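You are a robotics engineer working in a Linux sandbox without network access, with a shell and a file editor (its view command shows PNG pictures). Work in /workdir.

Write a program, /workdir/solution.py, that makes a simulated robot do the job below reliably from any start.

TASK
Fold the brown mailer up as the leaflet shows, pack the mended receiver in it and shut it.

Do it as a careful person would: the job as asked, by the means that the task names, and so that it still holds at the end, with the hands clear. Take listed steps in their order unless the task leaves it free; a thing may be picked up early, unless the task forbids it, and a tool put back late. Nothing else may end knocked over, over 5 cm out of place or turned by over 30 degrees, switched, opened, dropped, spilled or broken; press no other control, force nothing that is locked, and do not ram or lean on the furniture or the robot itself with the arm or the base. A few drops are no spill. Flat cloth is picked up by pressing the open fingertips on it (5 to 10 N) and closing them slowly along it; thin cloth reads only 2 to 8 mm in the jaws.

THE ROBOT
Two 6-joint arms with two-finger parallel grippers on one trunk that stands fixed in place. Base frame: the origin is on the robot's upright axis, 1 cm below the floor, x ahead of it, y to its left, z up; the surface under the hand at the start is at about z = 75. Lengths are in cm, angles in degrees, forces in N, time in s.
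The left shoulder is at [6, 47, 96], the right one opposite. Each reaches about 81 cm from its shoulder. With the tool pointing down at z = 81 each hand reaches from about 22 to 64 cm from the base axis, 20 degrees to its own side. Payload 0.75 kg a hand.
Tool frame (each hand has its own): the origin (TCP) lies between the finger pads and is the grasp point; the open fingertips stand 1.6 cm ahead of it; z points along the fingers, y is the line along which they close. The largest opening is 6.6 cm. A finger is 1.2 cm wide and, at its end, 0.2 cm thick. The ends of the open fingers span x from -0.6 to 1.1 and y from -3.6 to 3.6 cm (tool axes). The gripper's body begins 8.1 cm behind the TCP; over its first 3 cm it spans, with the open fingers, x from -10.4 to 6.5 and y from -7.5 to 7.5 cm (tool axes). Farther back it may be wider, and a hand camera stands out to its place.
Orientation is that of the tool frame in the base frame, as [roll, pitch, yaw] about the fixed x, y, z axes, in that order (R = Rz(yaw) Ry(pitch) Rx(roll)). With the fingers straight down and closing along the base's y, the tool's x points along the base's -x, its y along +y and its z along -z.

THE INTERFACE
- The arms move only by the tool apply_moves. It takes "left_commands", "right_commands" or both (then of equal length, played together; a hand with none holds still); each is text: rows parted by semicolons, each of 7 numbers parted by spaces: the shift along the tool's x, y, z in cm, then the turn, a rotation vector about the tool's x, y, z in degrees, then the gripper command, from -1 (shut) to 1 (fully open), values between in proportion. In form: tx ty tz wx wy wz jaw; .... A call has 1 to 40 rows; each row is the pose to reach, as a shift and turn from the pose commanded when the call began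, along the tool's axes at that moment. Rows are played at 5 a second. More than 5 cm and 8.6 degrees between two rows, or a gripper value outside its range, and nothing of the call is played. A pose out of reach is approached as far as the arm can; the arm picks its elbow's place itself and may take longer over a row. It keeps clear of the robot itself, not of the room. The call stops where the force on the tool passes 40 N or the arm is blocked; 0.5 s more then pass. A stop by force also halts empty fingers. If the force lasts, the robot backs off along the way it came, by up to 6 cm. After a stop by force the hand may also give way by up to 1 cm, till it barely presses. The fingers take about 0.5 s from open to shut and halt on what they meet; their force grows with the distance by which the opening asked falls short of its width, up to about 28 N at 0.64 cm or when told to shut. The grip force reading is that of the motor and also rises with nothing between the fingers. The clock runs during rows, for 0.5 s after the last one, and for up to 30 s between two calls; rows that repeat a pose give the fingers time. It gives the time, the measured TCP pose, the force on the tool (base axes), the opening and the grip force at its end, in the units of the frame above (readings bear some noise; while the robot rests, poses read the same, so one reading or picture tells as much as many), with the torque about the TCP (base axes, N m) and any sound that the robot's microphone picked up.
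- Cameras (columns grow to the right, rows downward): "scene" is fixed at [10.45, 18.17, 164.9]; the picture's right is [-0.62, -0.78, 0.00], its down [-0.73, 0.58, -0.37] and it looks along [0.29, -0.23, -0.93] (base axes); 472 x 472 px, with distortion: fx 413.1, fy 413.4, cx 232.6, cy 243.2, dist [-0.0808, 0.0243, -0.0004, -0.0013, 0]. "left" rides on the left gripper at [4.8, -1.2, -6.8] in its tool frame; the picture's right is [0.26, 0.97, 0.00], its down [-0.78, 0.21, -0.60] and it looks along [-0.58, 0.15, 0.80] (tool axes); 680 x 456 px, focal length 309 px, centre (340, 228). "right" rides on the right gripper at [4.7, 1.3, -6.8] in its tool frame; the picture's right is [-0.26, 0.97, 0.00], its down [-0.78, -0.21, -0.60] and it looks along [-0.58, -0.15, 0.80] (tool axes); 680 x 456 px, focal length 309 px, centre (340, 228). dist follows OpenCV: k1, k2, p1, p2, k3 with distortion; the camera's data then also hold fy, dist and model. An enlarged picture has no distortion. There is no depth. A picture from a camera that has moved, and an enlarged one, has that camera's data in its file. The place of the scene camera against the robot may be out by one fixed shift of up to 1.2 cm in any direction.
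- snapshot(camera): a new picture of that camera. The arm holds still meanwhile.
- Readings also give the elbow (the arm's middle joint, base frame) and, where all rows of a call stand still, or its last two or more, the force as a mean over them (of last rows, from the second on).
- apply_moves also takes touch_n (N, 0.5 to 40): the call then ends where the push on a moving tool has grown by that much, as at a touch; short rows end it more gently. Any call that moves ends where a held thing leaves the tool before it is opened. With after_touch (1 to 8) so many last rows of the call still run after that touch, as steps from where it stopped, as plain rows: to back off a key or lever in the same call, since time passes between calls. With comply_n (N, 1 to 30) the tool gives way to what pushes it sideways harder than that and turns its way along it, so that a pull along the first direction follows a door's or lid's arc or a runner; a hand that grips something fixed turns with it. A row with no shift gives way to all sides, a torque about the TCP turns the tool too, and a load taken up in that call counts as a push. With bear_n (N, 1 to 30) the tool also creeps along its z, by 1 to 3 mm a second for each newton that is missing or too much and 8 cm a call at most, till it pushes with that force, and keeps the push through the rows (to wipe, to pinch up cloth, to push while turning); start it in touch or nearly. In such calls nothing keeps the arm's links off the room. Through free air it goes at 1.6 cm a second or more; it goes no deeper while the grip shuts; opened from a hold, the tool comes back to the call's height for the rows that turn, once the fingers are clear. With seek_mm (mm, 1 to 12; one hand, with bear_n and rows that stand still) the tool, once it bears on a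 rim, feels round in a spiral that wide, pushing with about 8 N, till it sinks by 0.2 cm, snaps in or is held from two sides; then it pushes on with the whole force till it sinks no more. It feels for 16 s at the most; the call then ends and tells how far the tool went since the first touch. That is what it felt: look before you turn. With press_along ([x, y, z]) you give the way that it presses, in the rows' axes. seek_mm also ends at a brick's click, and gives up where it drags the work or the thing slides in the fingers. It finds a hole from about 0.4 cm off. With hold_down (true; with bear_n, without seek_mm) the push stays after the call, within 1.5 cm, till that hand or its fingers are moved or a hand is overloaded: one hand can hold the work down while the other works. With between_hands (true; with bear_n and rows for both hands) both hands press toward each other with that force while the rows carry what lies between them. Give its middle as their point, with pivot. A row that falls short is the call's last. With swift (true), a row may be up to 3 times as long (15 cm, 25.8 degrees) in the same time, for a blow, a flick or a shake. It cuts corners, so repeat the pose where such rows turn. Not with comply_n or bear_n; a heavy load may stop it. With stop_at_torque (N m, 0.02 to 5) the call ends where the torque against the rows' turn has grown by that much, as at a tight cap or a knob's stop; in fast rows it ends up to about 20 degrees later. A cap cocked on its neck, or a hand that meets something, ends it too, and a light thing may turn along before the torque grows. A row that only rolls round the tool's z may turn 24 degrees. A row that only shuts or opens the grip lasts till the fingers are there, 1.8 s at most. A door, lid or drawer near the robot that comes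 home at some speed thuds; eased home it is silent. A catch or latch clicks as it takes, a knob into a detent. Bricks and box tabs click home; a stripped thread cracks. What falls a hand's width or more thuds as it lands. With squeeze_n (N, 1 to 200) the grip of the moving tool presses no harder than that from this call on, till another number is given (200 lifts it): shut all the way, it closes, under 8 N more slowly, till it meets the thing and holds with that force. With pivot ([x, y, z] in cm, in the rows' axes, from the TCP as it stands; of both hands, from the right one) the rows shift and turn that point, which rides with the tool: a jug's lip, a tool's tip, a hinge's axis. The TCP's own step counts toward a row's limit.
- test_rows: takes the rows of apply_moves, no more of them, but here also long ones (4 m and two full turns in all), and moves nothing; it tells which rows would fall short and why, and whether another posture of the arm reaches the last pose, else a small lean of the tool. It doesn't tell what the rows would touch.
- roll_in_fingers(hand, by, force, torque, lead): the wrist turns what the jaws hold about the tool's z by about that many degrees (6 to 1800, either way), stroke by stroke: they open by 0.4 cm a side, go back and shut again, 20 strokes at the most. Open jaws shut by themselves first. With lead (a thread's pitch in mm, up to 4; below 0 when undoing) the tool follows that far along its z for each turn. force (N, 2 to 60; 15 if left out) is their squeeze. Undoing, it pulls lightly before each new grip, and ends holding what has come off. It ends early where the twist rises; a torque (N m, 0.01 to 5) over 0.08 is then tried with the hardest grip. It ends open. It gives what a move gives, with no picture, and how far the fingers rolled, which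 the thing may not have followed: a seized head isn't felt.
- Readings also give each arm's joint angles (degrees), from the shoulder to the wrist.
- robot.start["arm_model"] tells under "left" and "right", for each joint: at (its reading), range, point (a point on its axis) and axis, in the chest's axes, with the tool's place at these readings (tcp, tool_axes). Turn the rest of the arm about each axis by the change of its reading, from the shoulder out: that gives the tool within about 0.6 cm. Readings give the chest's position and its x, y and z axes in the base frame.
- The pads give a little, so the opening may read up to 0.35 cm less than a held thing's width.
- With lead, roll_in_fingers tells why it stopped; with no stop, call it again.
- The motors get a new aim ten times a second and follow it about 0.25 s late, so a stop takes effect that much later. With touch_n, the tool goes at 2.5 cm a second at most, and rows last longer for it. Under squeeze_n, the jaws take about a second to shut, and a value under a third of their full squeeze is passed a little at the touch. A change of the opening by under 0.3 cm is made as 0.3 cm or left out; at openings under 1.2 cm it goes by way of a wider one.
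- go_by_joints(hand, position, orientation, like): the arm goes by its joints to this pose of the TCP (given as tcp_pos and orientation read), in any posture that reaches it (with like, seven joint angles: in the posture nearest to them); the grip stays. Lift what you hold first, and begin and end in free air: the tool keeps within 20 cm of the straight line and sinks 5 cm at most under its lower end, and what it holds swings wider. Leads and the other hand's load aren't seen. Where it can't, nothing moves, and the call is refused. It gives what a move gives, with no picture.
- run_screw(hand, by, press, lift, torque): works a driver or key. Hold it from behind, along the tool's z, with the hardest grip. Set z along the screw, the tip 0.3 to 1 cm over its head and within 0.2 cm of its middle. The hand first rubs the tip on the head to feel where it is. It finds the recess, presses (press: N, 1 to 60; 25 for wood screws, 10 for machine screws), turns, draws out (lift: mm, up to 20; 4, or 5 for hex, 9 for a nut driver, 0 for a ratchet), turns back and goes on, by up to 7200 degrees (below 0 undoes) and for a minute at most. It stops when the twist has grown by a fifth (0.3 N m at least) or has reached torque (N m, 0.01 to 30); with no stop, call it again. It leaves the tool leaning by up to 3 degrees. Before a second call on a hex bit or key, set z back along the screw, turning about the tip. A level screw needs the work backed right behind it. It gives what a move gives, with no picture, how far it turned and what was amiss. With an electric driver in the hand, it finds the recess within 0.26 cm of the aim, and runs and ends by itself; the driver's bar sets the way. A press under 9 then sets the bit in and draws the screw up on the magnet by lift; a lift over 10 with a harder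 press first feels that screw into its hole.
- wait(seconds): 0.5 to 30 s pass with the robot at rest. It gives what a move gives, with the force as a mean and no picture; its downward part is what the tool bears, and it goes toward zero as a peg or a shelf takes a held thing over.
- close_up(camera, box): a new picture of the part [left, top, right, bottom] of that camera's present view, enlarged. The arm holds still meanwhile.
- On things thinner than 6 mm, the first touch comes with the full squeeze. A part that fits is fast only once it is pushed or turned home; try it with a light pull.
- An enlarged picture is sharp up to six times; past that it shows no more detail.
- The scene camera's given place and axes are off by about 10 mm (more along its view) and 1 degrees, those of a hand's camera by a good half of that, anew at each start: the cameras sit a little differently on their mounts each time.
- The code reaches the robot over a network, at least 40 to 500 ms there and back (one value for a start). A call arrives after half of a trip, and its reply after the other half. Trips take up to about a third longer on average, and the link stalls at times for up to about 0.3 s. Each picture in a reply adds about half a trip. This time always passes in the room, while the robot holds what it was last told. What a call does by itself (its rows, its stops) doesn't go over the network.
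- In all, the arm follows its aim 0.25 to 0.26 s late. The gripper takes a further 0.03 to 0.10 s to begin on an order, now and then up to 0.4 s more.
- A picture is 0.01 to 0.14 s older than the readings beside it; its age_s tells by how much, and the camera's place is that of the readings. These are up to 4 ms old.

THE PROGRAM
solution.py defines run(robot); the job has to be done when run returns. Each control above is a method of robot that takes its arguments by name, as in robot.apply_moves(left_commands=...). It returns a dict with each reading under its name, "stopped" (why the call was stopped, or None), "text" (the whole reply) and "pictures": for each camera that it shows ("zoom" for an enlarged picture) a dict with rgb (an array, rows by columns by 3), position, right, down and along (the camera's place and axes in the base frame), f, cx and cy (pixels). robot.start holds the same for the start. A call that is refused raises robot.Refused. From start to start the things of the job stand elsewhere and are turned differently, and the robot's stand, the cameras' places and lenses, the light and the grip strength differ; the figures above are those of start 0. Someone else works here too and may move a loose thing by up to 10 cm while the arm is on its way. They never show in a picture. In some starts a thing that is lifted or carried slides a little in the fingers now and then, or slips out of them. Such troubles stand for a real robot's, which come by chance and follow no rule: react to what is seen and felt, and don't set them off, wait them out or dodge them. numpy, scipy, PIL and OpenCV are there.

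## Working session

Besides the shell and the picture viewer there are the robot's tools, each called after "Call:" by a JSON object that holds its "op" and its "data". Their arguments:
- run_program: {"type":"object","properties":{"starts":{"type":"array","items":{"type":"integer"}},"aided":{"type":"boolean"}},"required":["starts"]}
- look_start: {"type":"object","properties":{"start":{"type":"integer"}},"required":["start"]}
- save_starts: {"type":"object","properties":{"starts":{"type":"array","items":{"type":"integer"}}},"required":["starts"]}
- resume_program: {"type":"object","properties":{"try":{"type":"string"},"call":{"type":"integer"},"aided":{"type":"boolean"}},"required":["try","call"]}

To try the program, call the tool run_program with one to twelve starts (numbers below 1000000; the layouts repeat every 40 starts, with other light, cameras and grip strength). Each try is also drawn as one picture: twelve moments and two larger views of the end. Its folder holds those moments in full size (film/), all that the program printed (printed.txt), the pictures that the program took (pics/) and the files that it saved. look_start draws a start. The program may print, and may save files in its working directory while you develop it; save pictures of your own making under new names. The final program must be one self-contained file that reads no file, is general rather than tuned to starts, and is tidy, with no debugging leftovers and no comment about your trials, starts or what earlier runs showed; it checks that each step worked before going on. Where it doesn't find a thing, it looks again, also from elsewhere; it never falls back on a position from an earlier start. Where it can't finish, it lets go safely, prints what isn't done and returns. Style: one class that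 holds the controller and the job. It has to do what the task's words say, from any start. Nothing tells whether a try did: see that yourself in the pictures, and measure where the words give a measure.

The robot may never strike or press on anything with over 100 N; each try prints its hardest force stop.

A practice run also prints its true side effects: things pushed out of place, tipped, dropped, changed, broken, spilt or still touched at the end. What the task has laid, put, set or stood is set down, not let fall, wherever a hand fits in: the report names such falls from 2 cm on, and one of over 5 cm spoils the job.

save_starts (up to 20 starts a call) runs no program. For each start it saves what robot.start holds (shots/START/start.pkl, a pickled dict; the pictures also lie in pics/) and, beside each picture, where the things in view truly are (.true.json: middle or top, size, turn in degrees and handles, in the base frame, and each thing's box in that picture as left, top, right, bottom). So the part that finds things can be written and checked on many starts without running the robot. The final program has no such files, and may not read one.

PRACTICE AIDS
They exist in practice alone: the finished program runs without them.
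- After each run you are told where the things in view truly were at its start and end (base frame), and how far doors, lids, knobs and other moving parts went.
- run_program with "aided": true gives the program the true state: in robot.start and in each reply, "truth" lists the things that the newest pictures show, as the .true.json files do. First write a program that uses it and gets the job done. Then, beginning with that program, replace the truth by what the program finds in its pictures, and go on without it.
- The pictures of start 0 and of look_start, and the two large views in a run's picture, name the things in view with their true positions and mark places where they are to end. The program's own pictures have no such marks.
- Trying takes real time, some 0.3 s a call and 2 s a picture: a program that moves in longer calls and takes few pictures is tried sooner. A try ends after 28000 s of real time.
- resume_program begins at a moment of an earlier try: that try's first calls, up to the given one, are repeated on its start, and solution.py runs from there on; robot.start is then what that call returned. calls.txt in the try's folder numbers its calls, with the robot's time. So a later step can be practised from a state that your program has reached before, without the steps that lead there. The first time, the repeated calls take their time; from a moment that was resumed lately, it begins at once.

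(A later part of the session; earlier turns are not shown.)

```bash
cd /workdir; cat src/3_job.py
```

```text
    # ---------------------------------------------------------------- getting ready

    def overview(self, x=34):
        """Pictures of the whole table, with the arms out of the scene camera's way."""
        views = []
        for spin in (-90, 0):
            self.go_to_viewpoints({hand: self.viewpoint(hand, x, 3 - 30 * side, 27, 0, 0, spin)
                                   for hand, side in SIDE.items()})
            views += [self.snapshot(hand) for hand in HANDS]
        return views + [self.snapshot('scene')]

    def calibrate(self, x, lift, poses):
        """Measures the flat blank and the arms' errors from pictures taken all round it."""
        views = []
        for u, v, height, *angles in poses:
            self.go_to_viewpoints({hand: self.viewpoint(hand, x + v, self.origin[1] - side * u, height + lift, *angles)
                                   for hand, side in SIDE.items()})
            views += [self.snapshot(hand) for hand in HANDS]
        self.fit_arms(views)
        return views if self.fit_arms(views) else []

    def survey(self):
        """Finds the blank and the bounds of the table, and calibrates cameras and arms."""
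        views = self.overview()
        if not self.find_blank(views) and not self.find_blank(views + self.overview(42)):
            return False
        for hand in HANDS:
            self.fit_mount(hand, [view for view in views if view['camera'] == hand])
        self.note_table_colour(views)
        near = self.calibrate(35, 7, CALIBRATION_POSES[2:8])
        if near:
            self.note_table_colour(views + near)
            self.survey_table(views[:-1] + near)
            for hand in HANDS:
                self.fit_mount(hand, [view for view in views + near if view['camera'] == hand])
        return bool(near)

    def farthest_x(self, y, yaw):
        """How far from the robot the flat blank may lie without touching the leaflet."""
        x, across, _ = (self.rim[0] @ turn(Z, yaw).T).T
        return (self.leaflet_x(y + across) - x).min() - 1.3

    def working_y(self, room=32):
        """Where the mailer's middle leaves the right hand that much room up to the next table."""
        return max(self.side_y(35) + room, 4)

    def lay_out_blank(self):
        """Slides the blank to where a hand fits between it and the trunk, turning it if need be."""
        y = max(self.working_y(29), 7)
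        yaw = next((yaw for yaw in range(SQUARE, SQUARE - 45, -5) if self.farthest_x(y, yaw)
                    > np.interp(SQUARE - yaw, (0, 15, 45), (37, 36.7, 33.5))), SQUARE - 45)
        goal = vec(min(self.farthest_x(y, yaw), 38.5), y, yaw)
        self.stand_by(*HANDS)
        self.look()
        start = vec(*self.origin[:2], self.yaw)
        if all(abs(goal - start) < (0.7, 1.5, 4)):
            return bool(self.calibrate(min(self.origin[0] + 2, 38), 0, CALIBRATION_POSES))
        stations = [(min(x, self.farthest_x(y, yaw)), y, yaw) for x, y, yaw in np.linspace(start, goal, 7)]
        tracks = {}
        for hand, side in SIDE.items():
            options = [[vec(x, y, self.origin[2]) + turn(Z, yaw) @ vec(side * u, v, CARD + 0.25)
                        for x, y, yaw in [start] + stations[1:]]
                       for u, v in ((12, 0), (11, 3), (7, 4), (6.5, 9), (6, 14))]
            axes = turn(Z, SQUARE) @ lean(hand, 30, 5)
            track = max(options, key=lambda track: min(1.5, *(self.room_for(hand, at, axes, 0) for at in track)))
            tracks[hand] = self.to_mailer(np.array(track))
        self.move_both({hand: [way(track[0] + 7 * Z, self.squared() @ lean(hand, 30, 5), 0), way(track[0] + Z)]
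                        for hand, track in tracks.items()}, step=3)
        self.move_both({hand: [way(track[0]), way(force=-8 * Z)] for hand, track in tracks.items()}, step=0.3)
        self.move_both({hand: [way(at, force=2.5 * unit(at - before) - 8 * Z) for before, at in zip(track, track[1:])]
                        for hand, track in tracks.items()}, step=0.5)
        for _ in range(3):
            lags = {hand: (tracks[hand][-1] - self.fingertips(hand)[0]) * (1, 1, 0) for hand in HANDS}
            if max(map(np.linalg.norm, lags.values())) > 0.4:
                self.move_both({hand: [way(self.aim[hand][0] + lag)] for hand, lag in lags.items()}, step=0.3)
        ends = {hand: vec(*self.fingertips(hand)[0][:2], tracks[hand][-1, 2]) for hand in HANDS}
        self.move_both({hand: [way(at, force=-5 * Z), way(force=0), way(at + 1.5 * Z, rows=2), way(at + 7 * Z)]
                        for hand, at in ends.items()})
        self.reframe(*goal)
        return False

    # ---------------------------------------------------------------- handling the receiver

    def find_receiver(self, *places):
        """Looks for the receiver near the given places, then all over the table."""
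        places += tuple((x, self.side_y(x) + across) for across in (12, 27, 42) for x in (42, 34, 50))
        for x, y in places:
            self.go_to_viewpoints({'right': self.viewpoint('right', max(x - 12, 27), y, 24, 0, 0, -90)})
            seen = self.spot_receiver(self.snapshot('right'))
            if seen:
                return seen
        raise RuntimeError('the receiver is nowhere to be seen')

    def receiver_grip(self, x, y, yaw, slants):
        """The roomiest grip across the receiver's width: place, axes and slant along its length."""
        grips = []
        for flip, slant, out in itertools.product((0, 180), slants, (0, -7, 7)):
            axes = turn(Z, yaw + flip) @ lean('right', out, slant, 90)
            at = vec(x, y, self.origin[2] + GRIP_HEIGHT) + axes[:, 2]
            room = min(2, *(self.room_for('right', at + height * Z, axes, OPEN) for height in (0, 7)))
            merit = room - abs(out) / 7 + axes[0, 0] / 5
            grips.append((merit, self.to_mailer(at), self.rotation().T @ axes, slant, room))
        return max(grips, key=lambda grip: grip[0])[1:]

    def draw_receiver_near(self, x, y):
        """Slides the receiver with the fingertips toward where it is easy to grip."""
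        hand, at = 'right', self.to_mailer(vec(x, y, self.origin[2] + RECEIVER[2]))
        pull = 7 * unit(self.to_mailer(vec(42, self.side_y(42) + 7, self.origin[2] + RECEIVER[2])) - at)
        axes = self.squared() @ (lean(hand, 30, -30, -45) if x > 34 else lean(hand, -10, 15))
        self.travel({hand: way(at + 5 * Z, axes, 2)})
        self.move(hand, way(at), way(force=-4 * Z), way(at + pull), way(force=0), way(at + pull + 6 * Z), step=0.8)

    def pick_receiver(self, seen, slants):
        """Closes in on the receiver, looking again on the way, grips it and tells the slant."""
        hand = 'right'
        for height in (9, 4, 4, 4):
            at, axes, slant, room = self.receiver_grip(*seen, slants)
            if room < -0.6:
                self.draw_receiver_near(*seen[:2])
                raise RuntimeError('the receiver lay where it could not be gripped')
            self.travel({hand: way(at + height * Z, axes, OPEN)})
            before, seen = seen, self.spot_receiver(self.snapshot(hand))
            if not seen:
                raise RuntimeError('the receiver is no longer where it was')
            dx, dy, twist = np.subtract(seen, before)
            if height < 5 and np.hypot(dx, dy) < 0.3 and abs((twist + 90) % 180 - 90) < 5:
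                break
        self.move(hand, way(at), step=0.8)
        self.move(hand, way(gap=0), dwell=5, squeeze_n=14)
        self.receiver, self.carrying = seen, True
        self.check_grip()
        return slant

    def check_grip(self):
        if abs(self.gap('right') - RECEIVER[0]) > 0.5:
            self.carrying = False
            raise RuntimeError('the receiver is not in the fingers')

    def set_receiver_down(self, at):
        self.check_grip()
        self.move('right', way(at), way(force=-3 * Z), step=0.8)
        self.carrying = False
        self.move('right', way(gap=5.8, force=0, rows=3), self.backed_off('right', 8), squeeze_n=200)

    def put_receiver_back(self):
        """Sets the receiver down where it was picked up."""
        self.check_grip()
        start, axes, *_ = self.aim['right']
        at = self.to_mailer(vec(*self.receiver[:2], self.origin[2] + GRIP_HEIGHT)) + axes[:, 2]
        if np.hypot(*start[:2]) < 14:
            self.move('right', way(vec(*start[:2], 9)), way(vec(17, -3, 9)))
        self.move('right', way(at + 1.5 * Z))
        self.set_receiver_down(at)

    def park_receiver(self):
        """Puts the receiver in the table's far right corner, out of the way of the folding."""
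        hand = 'right'
        y = self.side_y(55) + 5.5
        x = min(self.leaflet_x(y) - 2, 56)
        self.receiver = self.find_receiver()
        if np.hypot(self.receiver[0] - x, self.receiver[1] - y) < 2.5:
            return True
        slant = self.pick_receiver(self.receiver, (-19, 19))
        at, axes, *_ = self.receiver_grip(x, y, SQUARE - 5, (slant,))
        turning_place = self.to_mailer(vec(37, y + 1, self.origin[2] + at[2] + 1.5))
        self.move(hand, way(self.aim[hand][0] + 1.5 * Z), way(turning_place), step=2.5, dwell=0)
        self.travel({hand: way(turning_place, axes)})
        self.move(hand, way(at + 1.5 * Z), step=2.5)
        self.set_receiver_down(at)
        self.travel({hand: self.viewpoint(hand, x - 14, y, 21, 0)})
        return False

    def pack_receiver(self):
        hand = 'right'
        self.stand_by(*HANDS)
        self.look()
        if self.receiver_inside():
            return True
        self.pick_receiver(self.find_receiver(self.receiver[:2]), (-19,))
        axes = lean(hand, 0, -19, 90)
        start, at = self.aim[hand][0], vec(0, 0.1, CARD + GRIP_HEIGHT) + axes[:, 2]
        self.move(hand, way(start + 1.5 * Z))
        self.travel({hand: way(vec(22, start[1] - 4, 2.2), axes)})
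        self.move(hand, way(vec(22, -3, 2.2)), way(vec(17, -3, 2.5)), way(vec(15, -2.5, 8)),
                  way(at - 7 * axes[:, 2]), step=2.5)
        self.set_receiver_down(at)
        self.move(hand, way(vec(19, -4, 13)), step=2.5)
        return False

    def receiver_inside(self):
        self.move('right', way(vec(9, -2.5, 13), lean('right', -8, -8)), step=3, dwell=2)
        seen = self.spot_receiver(self.snapshot('right'))
        self.stand_by('right')
        return bool(seen) and all(abs(self.to_mailer(vec(*seen[:2], 0))[:2]) < (6, 4))

    # ---------------------------------------------------------------- holding the mailer

    def hold_down(self, hand, at, axes, force, gap):
        """Presses the mailer on the table with the fingertips."""
        self.move(hand, way(at + Z - 7 * axes[:, 2], axes, gap), way(at + 0.7 * Z), step=3)
        self.move(hand, way(at), way(force=-force * Z), step=0.3)
        self.holder = hand

    def front_pinch(self, hand):
        """Where a hand holds the front wall: higher once the side walls stand, and leaning off the trunk."""
        u, height, out = (3.7, 3.4, 35) if min(self.latch_proofs.values()) >= 3 else (3.2, 2.4, 31)
        self.folds['front'] = np.interp(self.origin[0], (30.8, 32.5), (100, 90))
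        tilt = turn(U, 90 - self.folds['front'])
        return tilt @ vec(SIDE[hand] * u, 0, height) - 5.3 * V, tilt @ lean(hand, out)

    def hold_front(self, hand, force=8):
        """Pinches the front wall, sets it upright and presses the mailer down by it."""
        if self.holder == hand:
            return
        self.release()
        self.look('front')
        angle = self.folds['front']
        at, axes = self.front_pinch(hand)
        stray = np.radians(angle - self.folds['front'])
        entry, gap = at + 1.5 * stray * V, min(3.3 + 6 * abs(stray), OPEN)
        self.move(hand, way(vec(15 * SIDE[hand], -5.3, 11), axes, gap), way(entry - 7 * axes[:, 2]), step=3)
        self.move(hand, way(entry), step=1)
        self.move(hand, way(at, gap=0, rows=5), way(force=-force * Z), dwell=2)
        self.holder = hand
        self.check_pinch(hand, 'the front wall')

    def check_pinch(self, hand, panel):
        if self.gap(hand) < CARD / 3:
            raise RuntimeError(f'{panel} is not in the fingers')

    def release(self):
        """Takes the holding hand off the mailer."""
        hand, self.holder = self.holder, None
        if hand:
            self.move(hand, way(force=0), way(gap=3.6, rows=3),
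                      self.backed_off(hand, 8), step=2)
            self.withdraw(hand)

    def withdraw(self, hand):
        """Takes a hand that is clear of the card out sideways, and up to stand by."""
        u, v, height = self.aim[hand][0]
        self.move(hand, way(vec(SIDE[hand] * max(abs(u), 18), min(v, 6), max(height, 11))), step=3, dwell=0)
        self.stand_by(hand)

    def carry(self, x, y):
        """Slides the mailer by its front wall to a place square to the robot."""
        force = self.aim[self.holder][3]
        if np.hypot(x - self.origin[0], y - self.origin[1]) > 0.8 or abs(self.yaw - SQUARE) > 4:
            self.move(self.holder, way(force=0))
            self.reframe(x, y, SQUARE)
            self.move(self.holder, way(*self.front_pinch(self.holder)), way(force=force), swing=4)

    # ---------------------------------------------------------------- front and back wall

    @staticmethod
    def front_edge(angle, tilt, depth=0, push=0, lift=0, clear=0, out=0):
        """The front wall's edge lies on the inner face of the left hand's near finger, depth above its tip."""
        axes, along, normal = lean('left', out, tilt), radial(-V, angle), radial(-V, angle + 90)
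        inward = axes[:, 2] if axes[:, 2] @ normal < 0 and angle < 130 else -along
        return way(vec(-2.8, -5.15, 0.15) + (5.3 + clear) * along - 0.15 * normal + depth * inward, axes,
                   np.interp(angle, (45, 90), (OPEN, 4.6)), -1, lift * normal - push * along)

    def crack_front_wall(self):
        """Pressed against the edge, a fingertip lifts the wall by friction until it stays ajar."""
        hand, edge = 'left', self.front_edge
        self.hold_down('right', vec(0.3, 3.7, 0.4), self.squared() @ lean('right', 42, 10, -138), 16, 0)
        self.look()
        self.move(hand, edge(0, -10, -4, clear=0.2), edge(0, -10, -1, clear=0.3), step=3)
        self.move(hand, edge(0, -10, 0.1, clear=0.4), way(force=-1.5 * Z), edge(0, -10, 0.1, 1, -1.5),
                  way(force=vec(0, 3, -1.5), rows=4), way(force=vec(0, 12, -2), rows=5), step=0.3)
        self.move(hand, *(edge(a, tilt, 0, push, 3.8) for a, tilt, push in ((10, -10, 12), (25, -7, 12), (40, -3, 10))),
                  step=0.2, swing=3)
        self.move(hand, edge(26, -8, push=1), edge(20, -10, clear=0.8), edge(20, -10, -5, clear=0.8), step=0.8)

    def bend_front_wall(self):
        """Hooks a finger under the wall's edge and bends it far over, so that it springs back upright."""
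        hand, edge = 'left', self.front_edge
        self.hold_down('right', vec(3, 2.9, 0.4), self.squared() @ lean('right', 42), 16, 2.5)
        self.look()
< truncated lines 280-401 >
...eeds room up to the trunk for a front ear, and up to the leaflet for a back ear."""
        name, y = f'{hand} {wall} ear', self.working_y()
        self.hold_front(OTHER[hand])
        self.carry(39 if wall == 'front' else np.clip(self.leaflet_x(y) - 23.5, 35, 36.4), y)
        self.look('back', 'lid', f'{hand} back ear', f'{hand} front ear')
        if self.folds[name] > 68:
            return True
        if wall == 'front':
            self.sweep_ear(hand, -1, min(self.folds[name], 0) - 13, 138)
        else:
            self.sweep_ear(hand, 1, min(self.folds[name], 0) - 16, 150)
        self.stand_by(hand)
        return False

    @staticmethod
    def astride(hand, inner, outer, forward=0, force=0):
        """The fingertips at two places, each given by its distance out from the middle and its height."""
        (out, height), (across, rise) = np.add(outer, inner) / 2, np.subtract(outer, inner)
        axes = turn(U, -forward) @ lean(hand, np.degrees(np.arctan2(-rise, across)), 0, -90)
        return way(vec(SIDE[hand] * out, -2, height), axes, np.hypot(across, rise), force=force)

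    def raise_side_wall(self, hand):
        """Gets under the side flap while the holder tips the box, and bends it over the ears."""
        side, holder = SIDE[hand], OTHER[hand]

        def behind(hinge, angle, radius, out, gap, push):
            along, normal = radial(side * U, angle), radial(side * U, angle + 90)
            return way(vec(side * 8.31, -2, hinge) + radius * along - 0.25 * normal,
                       lean(hand, out, 0, -90), gap, side, push * normal)

        def rising(angle, radius=None):
            return behind(0.15, angle, radius or np.interp(angle, (5, 30), (10.3, 8.7)), 53,
                          np.interp(angle, (25, 75), (0, 4.6)), crease_moment(11.4, angle) / 9)

        self.move(hand, way(vec(20.5 * side, -2, 9), lean(hand, 53, 0, -90), 0), rising(4, 12.5), step=2)
        at, axes, _, force = self.aim[holder]
        tilt = turn(U, -13)
        self.move(holder, way(force=0), way(5.15 * V + tilt @ (at - 5.15 * V), tilt @ axes))
        self.move(hand, rising(4.5), rising(14), step=0.6)
        self.move(holder, way(at, axes), way(force=force))
        self.move(hand, *map(rising, (30, 45, 60, 75, 92)), step=0.8, dwell=0)
        self.move(hand, *(behind(5.5, a, 3.7, np.interp(a, (92, 165), (55, 38)), 5.6, 3) for a in (120, 145, 165)),
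                  step=0.5, dwell=0)

    def roll_side_wall(self, hand, curl):
        """Stands the outer wall up with one finger and rolls the inner wall down with the other."""
        def rolling(angle):
            cosine, sine = np.cos(np.radians(angle)), np.sin(np.radians(angle))
            hinge = vec(7.64, np.interp(angle, (195, 240), (5.4, 5.6)))
            inner = hinge + 3.1 * vec(cosine, sine) + 0.15 * vec(sine, -cosine)
            return self.astride(hand, inner, (8.45, 2.3), np.interp(angle, (190, 240), (0, -20)), -3 * cosine ** 2 * Z)

        if self.folds['back'] < 85 and self.folds[f'{OTHER[hand]} outer'] < 80:
            self.erect_back_wall(hand)
        if curl < 80:
            self.raise_side_wall(hand)
        else:
            self.move(hand, way(vec(18 * SIDE[hand], 0, 12)), self.astride(hand, (11.5, 10.5), (15.5, 5.7)),
                      self.astride(hand, (8.2, 7.3), (12.2, 2.5)), step=2)
            self.move(hand, self.astride(hand, (6, 7), (10, 2.4)), self.astride(hand, (4.5, 6), (8.45, 2.3)), step=0.6)
        self.move(hand, *map(rolling, range(180, 241, 15)), step=0.4, swing=4)

    def latch_side_wall(self, hand):
        """Pinches both walls together and presses the tab home."""
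        side = SIDE[hand]

        def rocked(out):
            return turn(U, 20) @ lean(hand, out, 0, -90)

        def pinch(out, width, gap=0, height=2.3, force=2):
            return way(vec(side * (8.47 - width / 2), -2, height + width / 2 * np.sin(np.radians(out))),
                       rocked(out), gap, force=-force * Z)

        for _ in range(4):
            # Rocking outward lifts the inner finger, which helps the tab over the floor.
            self.move(hand, pinch(-5, 2.3, 2.3), swing=4)
            self.move(hand, pinch(-5, 1.9), way(rows=3), pinch(9, 1.3), swing=2, dwell=2, squeeze_n=12)
            if self.gap(hand) < 1.3:
                break
        self.move(hand, pinch(-2, 1), pinch(-2, 1, 0, 1.7, 16), swing=2, dwell=2)
        self.move(hand, pinch(0, 1, 0, 2, 3), way(gap=2.3, force=0, rows=3),
                  way(vec(side * 7.9, -3, 7.2), rocked(8)), squeeze_n=200)
        self.move(hand, way(vec(side * 7.85, -1.5, 7.2), rocked(6)), way(gap=0.33, rows=3), step=2.5)
        self.move(hand, way(vec(side * 7.85, -1.5, 5.7)), way(force=-15 * Z), step=0.4, dwell=3)
        self.move(hand, way(force=0), way(vec(side * 9, -2, 9)), way(vec(side * 18, -2, 10)), step=2.5)

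    def fold_side_walls(self, *hands):
        """A wall counts as latched when it looks it and has clicked, or has been pressed home thrice."""
        names = {hand: [f'{hand} {name}' for name in ('outer', 'top', 'inner')] for hand in hands}
        self.look('back', 'lid', guesses=[[dict(zip(names[hand], shape)) for shape in SIDE_WALL_SHAPES] for hand in hands])
        for hand in hands:
            outer, top, inner = (self.folds[name] for name in names[hand])
            upright = outer > 72 and top + inner > 150
            if upright and self.latch_proofs[hand] >= 3:
                self.folds.update(zip(names[hand], SIDE_WALL_SHAPES[-1]))
                self.folds.update(dict.fromkeys(('front', 'back', f'{hand} front ear', f'{hand} back ear'), 90))
                continue
            self.hold_front(OTHER[hand])
            self.carry(*(35.7, self.working_y()) if hand == 'right' else (38, self.working_y(26)))
            ears = {} if top + inner > 80 else {f'{hand} {wall} ear': wall for wall in ('back', 'front')}
            self.look(*ears)
            if not all(self.folds[ear] > 68 or self.fold_ear(hand, wall) for ear, wall in ears.items()):
                return False
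            if upright:
                self.move(hand, way(vec(18 * SIDE[hand], -2, 11)), self.astride(hand, (6, 8), (9.5, 8), -20), step=2.5)
            else:
                self.latch_proofs[hand] = 0
                self.roll_side_wall(hand, top + inner)
            self.clicked = False
            self.latch_side_wall(hand)
            self.latch_proofs[hand] += 3 if self.clicked else 1
            self.stand_by(hand)
            self.release()
            return False
        return True

    # ---------------------------------------------------------------- the lid

    @staticmethod
    def on_tuck(lid, tuck, distance, clear=0):
        """A point over the tuck flap's outer face, that far from its crease."""
        return (LID_HINGE + LID_LENGTH * radial(V, 90 + lid) + distance * radial(V, 90 + lid + tuck)
                + clear * radial(V, lid + tuck))

    def hold_box(self, hand):
        """Holds the walled box where the other hand can work on the lid."""
        self.hold_front(hand)
        self.carry(38, self.working_y(26))

    def crease_tuck(self):
        hand = 'left'
        self.look('lid', 'tuck')
        lid, start = self.folds['lid'], self.folds['tuck']
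        if start > 35:
            return True
        self.hold_box(OTHER[hand])

        def grip(angle, gap, back=0):
            return way(self.on_tuck(lid, angle, 2.7) - (4.2 + back) * U, turn(U, lid + angle) @ tool_axes(U, -V), gap)

        self.move(hand, way(vec(-20, 0, 17), lean(hand, 60, 0, -90)), grip(start, 3.3, 9), grip(start, 3.3), step=2)
        self.move(hand, way(gap=0), dwell=3)
        self.check_pinch(hand, 'the tuck flap')
        self.move(hand, *(grip(a, 0) for a in np.linspace(start, 110, 7)), dwell=10)
        self.move(hand, *(grip(a, 0) for a in (90, 70, 55)), way(gap=2, rows=3), grip(55, 2, 14))
        self.stand_by(hand)
        self.release()
        return False

    def fold_wing(self, hand):
        """The fingers' side bears low on the wing's edge, so that its crease yields before the lid's."""
        side = SIDE[hand]

        def behind(a, effort=0, back=0):
            along, normal = (turn(Z, -side * b) @ (side * U) for b in (a, a + 90))
            axes = self.squared() @ turn(Z, -side * np.interp(a, (0, 120), (20, 26))) @ lean(hand, 72, 0, -90)
            hinge = vec(side * 7.21, np.interp(a, (0, 40, 100, 150), (4.9, 4.6, 4.9, 5.2)) - 0.06 * lid,
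                        np.interp(a, (40, 90), (9.6, 10.4)))
            clear = np.interp(a, (0, 50, 90, 160), (1.1, 0.45, 0.3, 0.6))
            radius = np.interp(a, (40, 90, 150), (3.5, 3.7, 3.6)) - 0.6 * slipped_off
            return way(hinge + radius * along - clear * normal + back * vec(side, 0, 0.3), axes, 0,
                       force=effort * crease_moment(9.2, a) / np.interp(a, (30, 60), (4.3, 3.5)) * normal)

        self.look('lid', f'{hand} wing')
        if self.folds[f'{hand} wing'] > 76:
            return True
        lid, slipped_off = np.clip(self.folds['lid'], -6, 6), 12 < self.folds[f'{hand} wing'] < 58
        self.hold_box(OTHER[hand])
        self.move(hand, behind(-25, back=9), behind(-25), step=2)
        self.move(hand, *(behind(a, 1) for a in range(0, 151, 15)), step=0.5)
        self.call('wait', seconds=5)
        self.move(hand, *map(behind, (135, 110, 85, 65)), behind(65, back=10), step=1)
        self.stand_by(hand)
        self.release()
        return False

    def lower_lid(self):
        """Brings the lid down by its ridge, with the tuck flap pinched in behind the front wall."""
        hand = 'left'

        def ridge(lid, tuck, forward, force, gap=None):
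            """The near fingertip lies on the tuck flap; with no gap given, the far one on the lid."""
            near, across = self.on_tuck(lid, tuck, 3.6 if 50 < tuck < 100 else 3.3, 0.15), radial(V, -forward)
            gap = gap or ((LID_HINGE - near) @ radial(V, lid) + 0.15) / (across @ radial(V, lid))
            return way(near + gap / 2 * across - 0.5 * U, turn(U, -forward) @ lean(hand, 10), gap, force=-force * Z)

        def press(lid, forward, force, gap):
            far = LID_HINGE + (LID_LENGTH - 3.3) * radial(V, 90 + lid) + 0.15 * radial(V, lid)
            return way(far - gap / 2 * radial(V, -forward) - 0.5 * U, turn(U, -forward) @ lean(hand, 10), gap,
                       force=-force * Z)

        start = np.clip(self.folds['lid'], -2, 5)
        ready = ridge(start, 42, 5, 0, 6)
        at, axes, gap, _ = ready['pose']
        self.hold_down('right', vec(8, -1.5, 5.75), lean('right', 50, 0, -90), 10, 0)
        self.move(hand, way(vec(-18, 0, 21)), way(at + 2.5 * Z, axes, gap), ready, step=2.5)
        self.move(hand, ridge(start + 1, 65, 7, 4, 5.6), ridge(start + 3, 95, 10, 4, 5), ridge(16, 118, 12, 4, 4.6),
                  ridge(20, 120, 12, 1), ridge(32, 120, 0, 1.5), ridge(45, 120, -12, 2), ridge(58, 120, -24, 2),
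                  ridge(68, 120, -33, 2), step=0.5, swing=4)
        self.move(hand, press(72, -26, 3, 4.2), press(76, -14, 4, 4.6), press(90, -5, 8, 5.4), step=0.4, dwell=3)
        self.move(hand, way(force=0), way(vec(-3, -2, 14)))
        self.withdraw(hand)
        self.release()

    def press_lid(self):
        hand, axes = 'left', lean('left', 0, 0, -90)
        self.travel({hand: way(vec(0, -3.9, 11), axes, OPEN)})
        self.move(hand, way(vec(0, -3.9, 5.6)), way(force=-14 * Z), step=0.6, dwell=3)
        self.move(hand, way(force=0), self.backed_off(hand, 7))

    def shut_lid(self):
        def lid_angle():
            self.stand_by(*HANDS)
            self.look('lid', 'tuck', guesses=[[{'lid': 88, 'tuck': 92}]])
            return self.folds['lid']

        self.release()
        if lid_angle() < 70:
            self.lower_lid()
            return False
        self.press_lid()
        return lid_angle() > 87.5 and self.folds['tuck'] > 66

    # ---------------------------------------------------------------- the job

    def let_go(self):
        """Frees both hands, whatever they were doing, and takes them clear of the mailer."""
        hands = sorted(HANDS, key=lambda hand: hand == self.holder)
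        self.holder = None
        with contextlib.suppress(*self.troubles):
            self.move_both({hand: [way(force=0)] for hand in hands})
        self.take_over()
        if self.carrying:
            with contextlib.suppress(*self.troubles):
                self.put_receiver_back()
        self.carrying = False
        for hand in hands:
            with contextlib.suppress(*self.troubles):
                gap = min(self.gap(hand) + 2, OPEN) if self.gap(hand) > CARD / 3 else 0
                self.move(hand, way(gap=gap, force=0, rows=3), self.backed_off(hand, 6), squeeze_n=200)
            with contextlib.suppress(*self.troubles):
                self.withdraw(hand)

    def achieve(self, name, step, *arguments):
        """A step looks first and tells whether it is done; if it is not, it acts and is asked again."""
        for _ in range(ATTEMPTS):
            try:
                if step(*arguments):
                    return True
            except self.troubles as trouble:
                print(f'{name}: {trouble}')
                self.let_go()
        return False

    def steps(self):
        return [('finding the mailer', self.survey),
                ('putting the receiver aside', self.park_receiver),
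                ('laying the mailer out', self.lay_out_blank),
                ('folding the front wall', self.fold_front_wall),
                ('folding the back wall', self.fold_back_wall),
                ('folding the left back ear', self.fold_ear, 'left', 'back'),
                ('folding the left front ear', self.fold_ear, 'left', 'front'),
                ('folding the right front ear', self.fold_ear, 'right', 'front'),
                ('folding the right back ear', self.fold_ear, 'right', 'back'),
                ('folding the right side wall', self.fold_side_walls, 'right'),
                ('folding the left side wall', self.fold_side_walls, 'right', 'left'),
                ('packing the receiver', self.pack_receiver),
                ('creasing the tuck flap', self.crease_tuck),
                ('folding the left wing', self.fold_wing, 'left'),
                ('folding the right wing', self.fold_wing, 'right'),
                ('shutting the lid', self.shut_lid)]

    def work(self):
        remaining = self.steps()
        try:
            self.take_over()
            while remaining and self.achieve(*remaining[0]):
                remaining.pop(0)
            self.release()
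        except self.troubles as trouble:
            print(f'The hands could not be taken clear: {trouble}')
        if remaining:
            print('Not done: ' + ', '.join(name for name, *_ in remaining))
        else:
            print('The receiver is packed and the mailer is shut.')


def run(robot):
    MailerPacker(robot).work()
```

```bash
cd /workdir; sed -n 278,402p src/3_job.py
```

```text
        self.hold_down('right', vec(3, 2.9, 0.4), self.squared() @ lean('right', 42), 16, 2.5)
        self.look()
        self.move(hand, edge(0, -8, -8, clear=-0.3), edge(0, -16, -0.3, clear=0.4), step=2)
        self.move(hand, *(edge(a, -16, 0.8, force, force) for a, force in ((14, 0), (30, 3.4), (45, 2.8))), step=0.3)
        self.move(hand, *(edge(a, -15, np.interp(a, (60, 100), (0.8, 1.1)), 2, 2.3, 0, np.interp(a, (75, 120), (0, 25)))
                          for a in (65, 90, 115, 135, 150)), step=0.4)
        self.call('wait', seconds=8)
        self.move(hand, *(edge(a, -15, 1.1, 0, max(0, a - 80) / 25, 0, 25) for a in (135, 120, 105, 90, 68)), step=0.8)
        self.move(hand, way(self.aim[hand][0] + 5 * Z))
        self.folds.update({'left front ear': -18, 'right front ear': -18})  # the side flaps bend them back

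    def fold_front_wall(self):
        self.stand_by(*HANDS)
        self.look('front')
        if self.folds['front'] > 72:
            return True
        if self.folds['front'] < 9:
            self.crack_front_wall()
        else:
            self.bend_front_wall()
        self.withdraw('left')
        self.release()
        return False

    @staticmethod
    def under_lid(hand, angle, u=6.2, effort=0.0, inward=0.0):
        """The lower finger lies behind the lid, which stands in line with the back wall."""
        side, along, normal = SIDE[hand], radial(V, angle), radial(V, angle + 90)
        axes = (turn(U, np.interp(angle, (0, 75, 115), (0, 62, 75)))
                @ turn(Z, -side * np.interp(angle, (25, 60), (8, 0)))
                @ lean(hand, np.interp(angle, (5, 30), (61, 72)), 0, -90))
        return way(vec(side * u, 5.15, 0.15) + 9.3 * along - 0.25 * normal, axes,
                   np.interp(angle, (25, 50), (OPEN, 3.3)), -side,
                   effort * crease_moment(16, angle) / 9.3 * (normal - inward * along))

    @staticmethod
    def behind_lid(hand, angle, u=5.5, effort=0.0):
        """The shut fingertips bear on the back of the lid, in line with the back wall."""
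        along, normal, radius = radial(V, angle), radial(V, angle + 90), np.interp(angle, (60, 150), (9.5, 8.5))
        axes = lean(hand, np.interp(angle, (45, 90, 150), (66, 62, 45)), np.interp(angle, (45, 80, 140), (30, 35, 0)))
        return way(vec(SIDE[hand] * u, 5.15, 0.15) + radius * along - 0.35 * normal, axes, 0,
                   force=np.clip(effort, 0, 1) * crease_moment(16, angle) / radius * (normal - 0.5 * along))

    def crack_back_wall(self):
        """Lifts the blank by its front wall, slips a finger under the lid and starts the crease."""
        hand, holder = 'left', 'right'
        y = self.working_y()
        self.hold_front(hand if self.yaw < SQUARE - 15 else holder, force=2)
        self.carry(min(self.farthest_x(y, SQUARE), 38), y)
        self.hold_front(holder, force=2)
        self.look()
        self.move(hand, way(vec(-20, 10, 10), lean(hand, 61, 0, -90)), self.under_lid(hand, 5, 13.5), step=2.5)
        at, axes = self.aim[holder][:2]
        tilt = turn(U, -14)
        self.move(holder, way(25.15 * V + tilt @ (at - 25.15 * V), tilt @ axes, force=0))
        self.move(hand, self.under_lid(hand, 5), step=0.8)
        self.move(holder, way(at, axes))
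        self.release()
        self.look('front', 'back', cameras=(holder,))
        self.hold_down(holder, vec(1.5, -0.3, 0.4), turn(Z, -20) @ lean(holder, 30), 14, 2.5)
        self.move(hand, *(self.under_lid(hand, a, effort=1) for a in (20, 35, 50, 65, 77)), step=0.8)
        self.move(hand, *(self.under_lid(hand, a) for a in (65, 45, 25)), self.under_lid(hand, 25, 17))
        self.withdraw(hand)
        self.release()

    def fold_back_wall(self):
        hand = 'left'
        self.look('back', 'front', 'lid')
        angle = self.folds['back']
        if angle > 81:
            return True
        if angle < 20:
            self.crack_back_wall()
            return False
        self.hold_down('right', vec(15, 0, 0.4), lean('right', 35), 15, OPEN)
        self.look()
        if angle < 48:
            self.move(hand, way(vec(-20, 8, 11), lean(hand, 61, 0, -90)), self.under_lid(hand, angle - 12, 17), step=2.5)
            self.move(hand, self.under_lid(hand, angle - 12), step=1)
            self.move(hand, *(self.under_lid(hand, a, effort=min(1, (a - 35) / 45), inward=0.5)
                              for a in (40, 55, 70, 85, 100, 112)), step=0.8)
            self.move(hand, *(self.under_lid(hand, a) for a in (90, 70, 45)), self.under_lid(hand, 45, 15))
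            angle = 53
        self.move(hand, self.behind_lid(hand, angle - 13, 17), self.behind_lid(hand, angle - 13))
        self.move(hand, *(self.behind_lid(hand, a, effort=(a - angle) / 55) for a in np.linspace(angle, 158, 8)),
                  step=0.8)
        self.call('wait', seconds=15)
        self.move(hand, *(self.behind_lid(hand, a, effort=(a - 80) / 55) for a in (135, 120, 105, 90, 68)),
                  self.behind_lid(hand, 68, 17), step=1.2)
        self.withdraw(hand)
        self.release()
        self.folds.update({'left back ear': -14, 'right back ear': -14})
        return False

    def erect_back_wall(self, hand):
        self.move(hand, self.behind_lid(hand, 66, 17), self.behind_lid(hand, 66), step=2.5)
        self.move(hand, self.behind_lid(hand, 85), self.behind_lid(hand, 102), step=0.8, dwell=3)
        self.move(hand, self.behind_lid(hand, 76), self.behind_lid(hand, 76, 17))

    # ---------------------------------------------------------------- ears and side walls

    def sweep_ear(self, hand, end, start, angle):
        """Sweeps an ear in with the shut fingertips; end is 1 at the back wall, -1 at the front."""
        side = SIDE[hand]

        def behind(a, effort=0, back=0):
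            along, normal = (turn(Z, -side * end * b) @ (side * U) for b in (a, a + 90))
            radius = np.interp(a, (0, 60, 120), (3.5, 3.4, 3.6))
            axes = (lean(hand, 50, np.interp(a, (0, 45, 110), (19, 10, -25)), np.interp(a, (0, 60), (-83, -95)))
                    if end > 0 else self.squared() @ lean(hand, 50, np.interp(a, (0, 60, 160), (-24, -8, 6)), -90))
            away = 0.8 * (along if a < 0 else side * U) + 0.6 * Z
            hinge = vec(side * 7.99, end * np.interp(a, (0, 40, 100, 160), (5.2, 5.1, 5.3, 5.4)),
                        np.interp(a, (0, 35, 90, 150), (1, 1.25, 2, 1.6)))
            clear = np.interp(a, (0, 50, 90, 160), (0.6, 0.45, 0.3, 0.6))
            return way(hinge + radius * along - clear * normal + back * away, axes, 0,
                       force=effort * crease_moment(4.8, a) / radius * normal)

        self.move(hand, behind(20, back=10), behind(start, back=3), behind(start), step=2)
        self.move(hand, *(behind(a, 1) for a in np.linspace(0, angle, 11)), step=0.5)
        self.call('wait', seconds=3)
        self.move(hand, *(behind(a) for a in (130, 110, 85, 65)), behind(65, back=9), step=1)

    def fold_ear(self, hand, wall):
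        """The hand needs room up to the trunk for a front ear, and up to the leaflet for a back ear."""
        name, y = f'{hand} {wall} ear', self.working_y()
```

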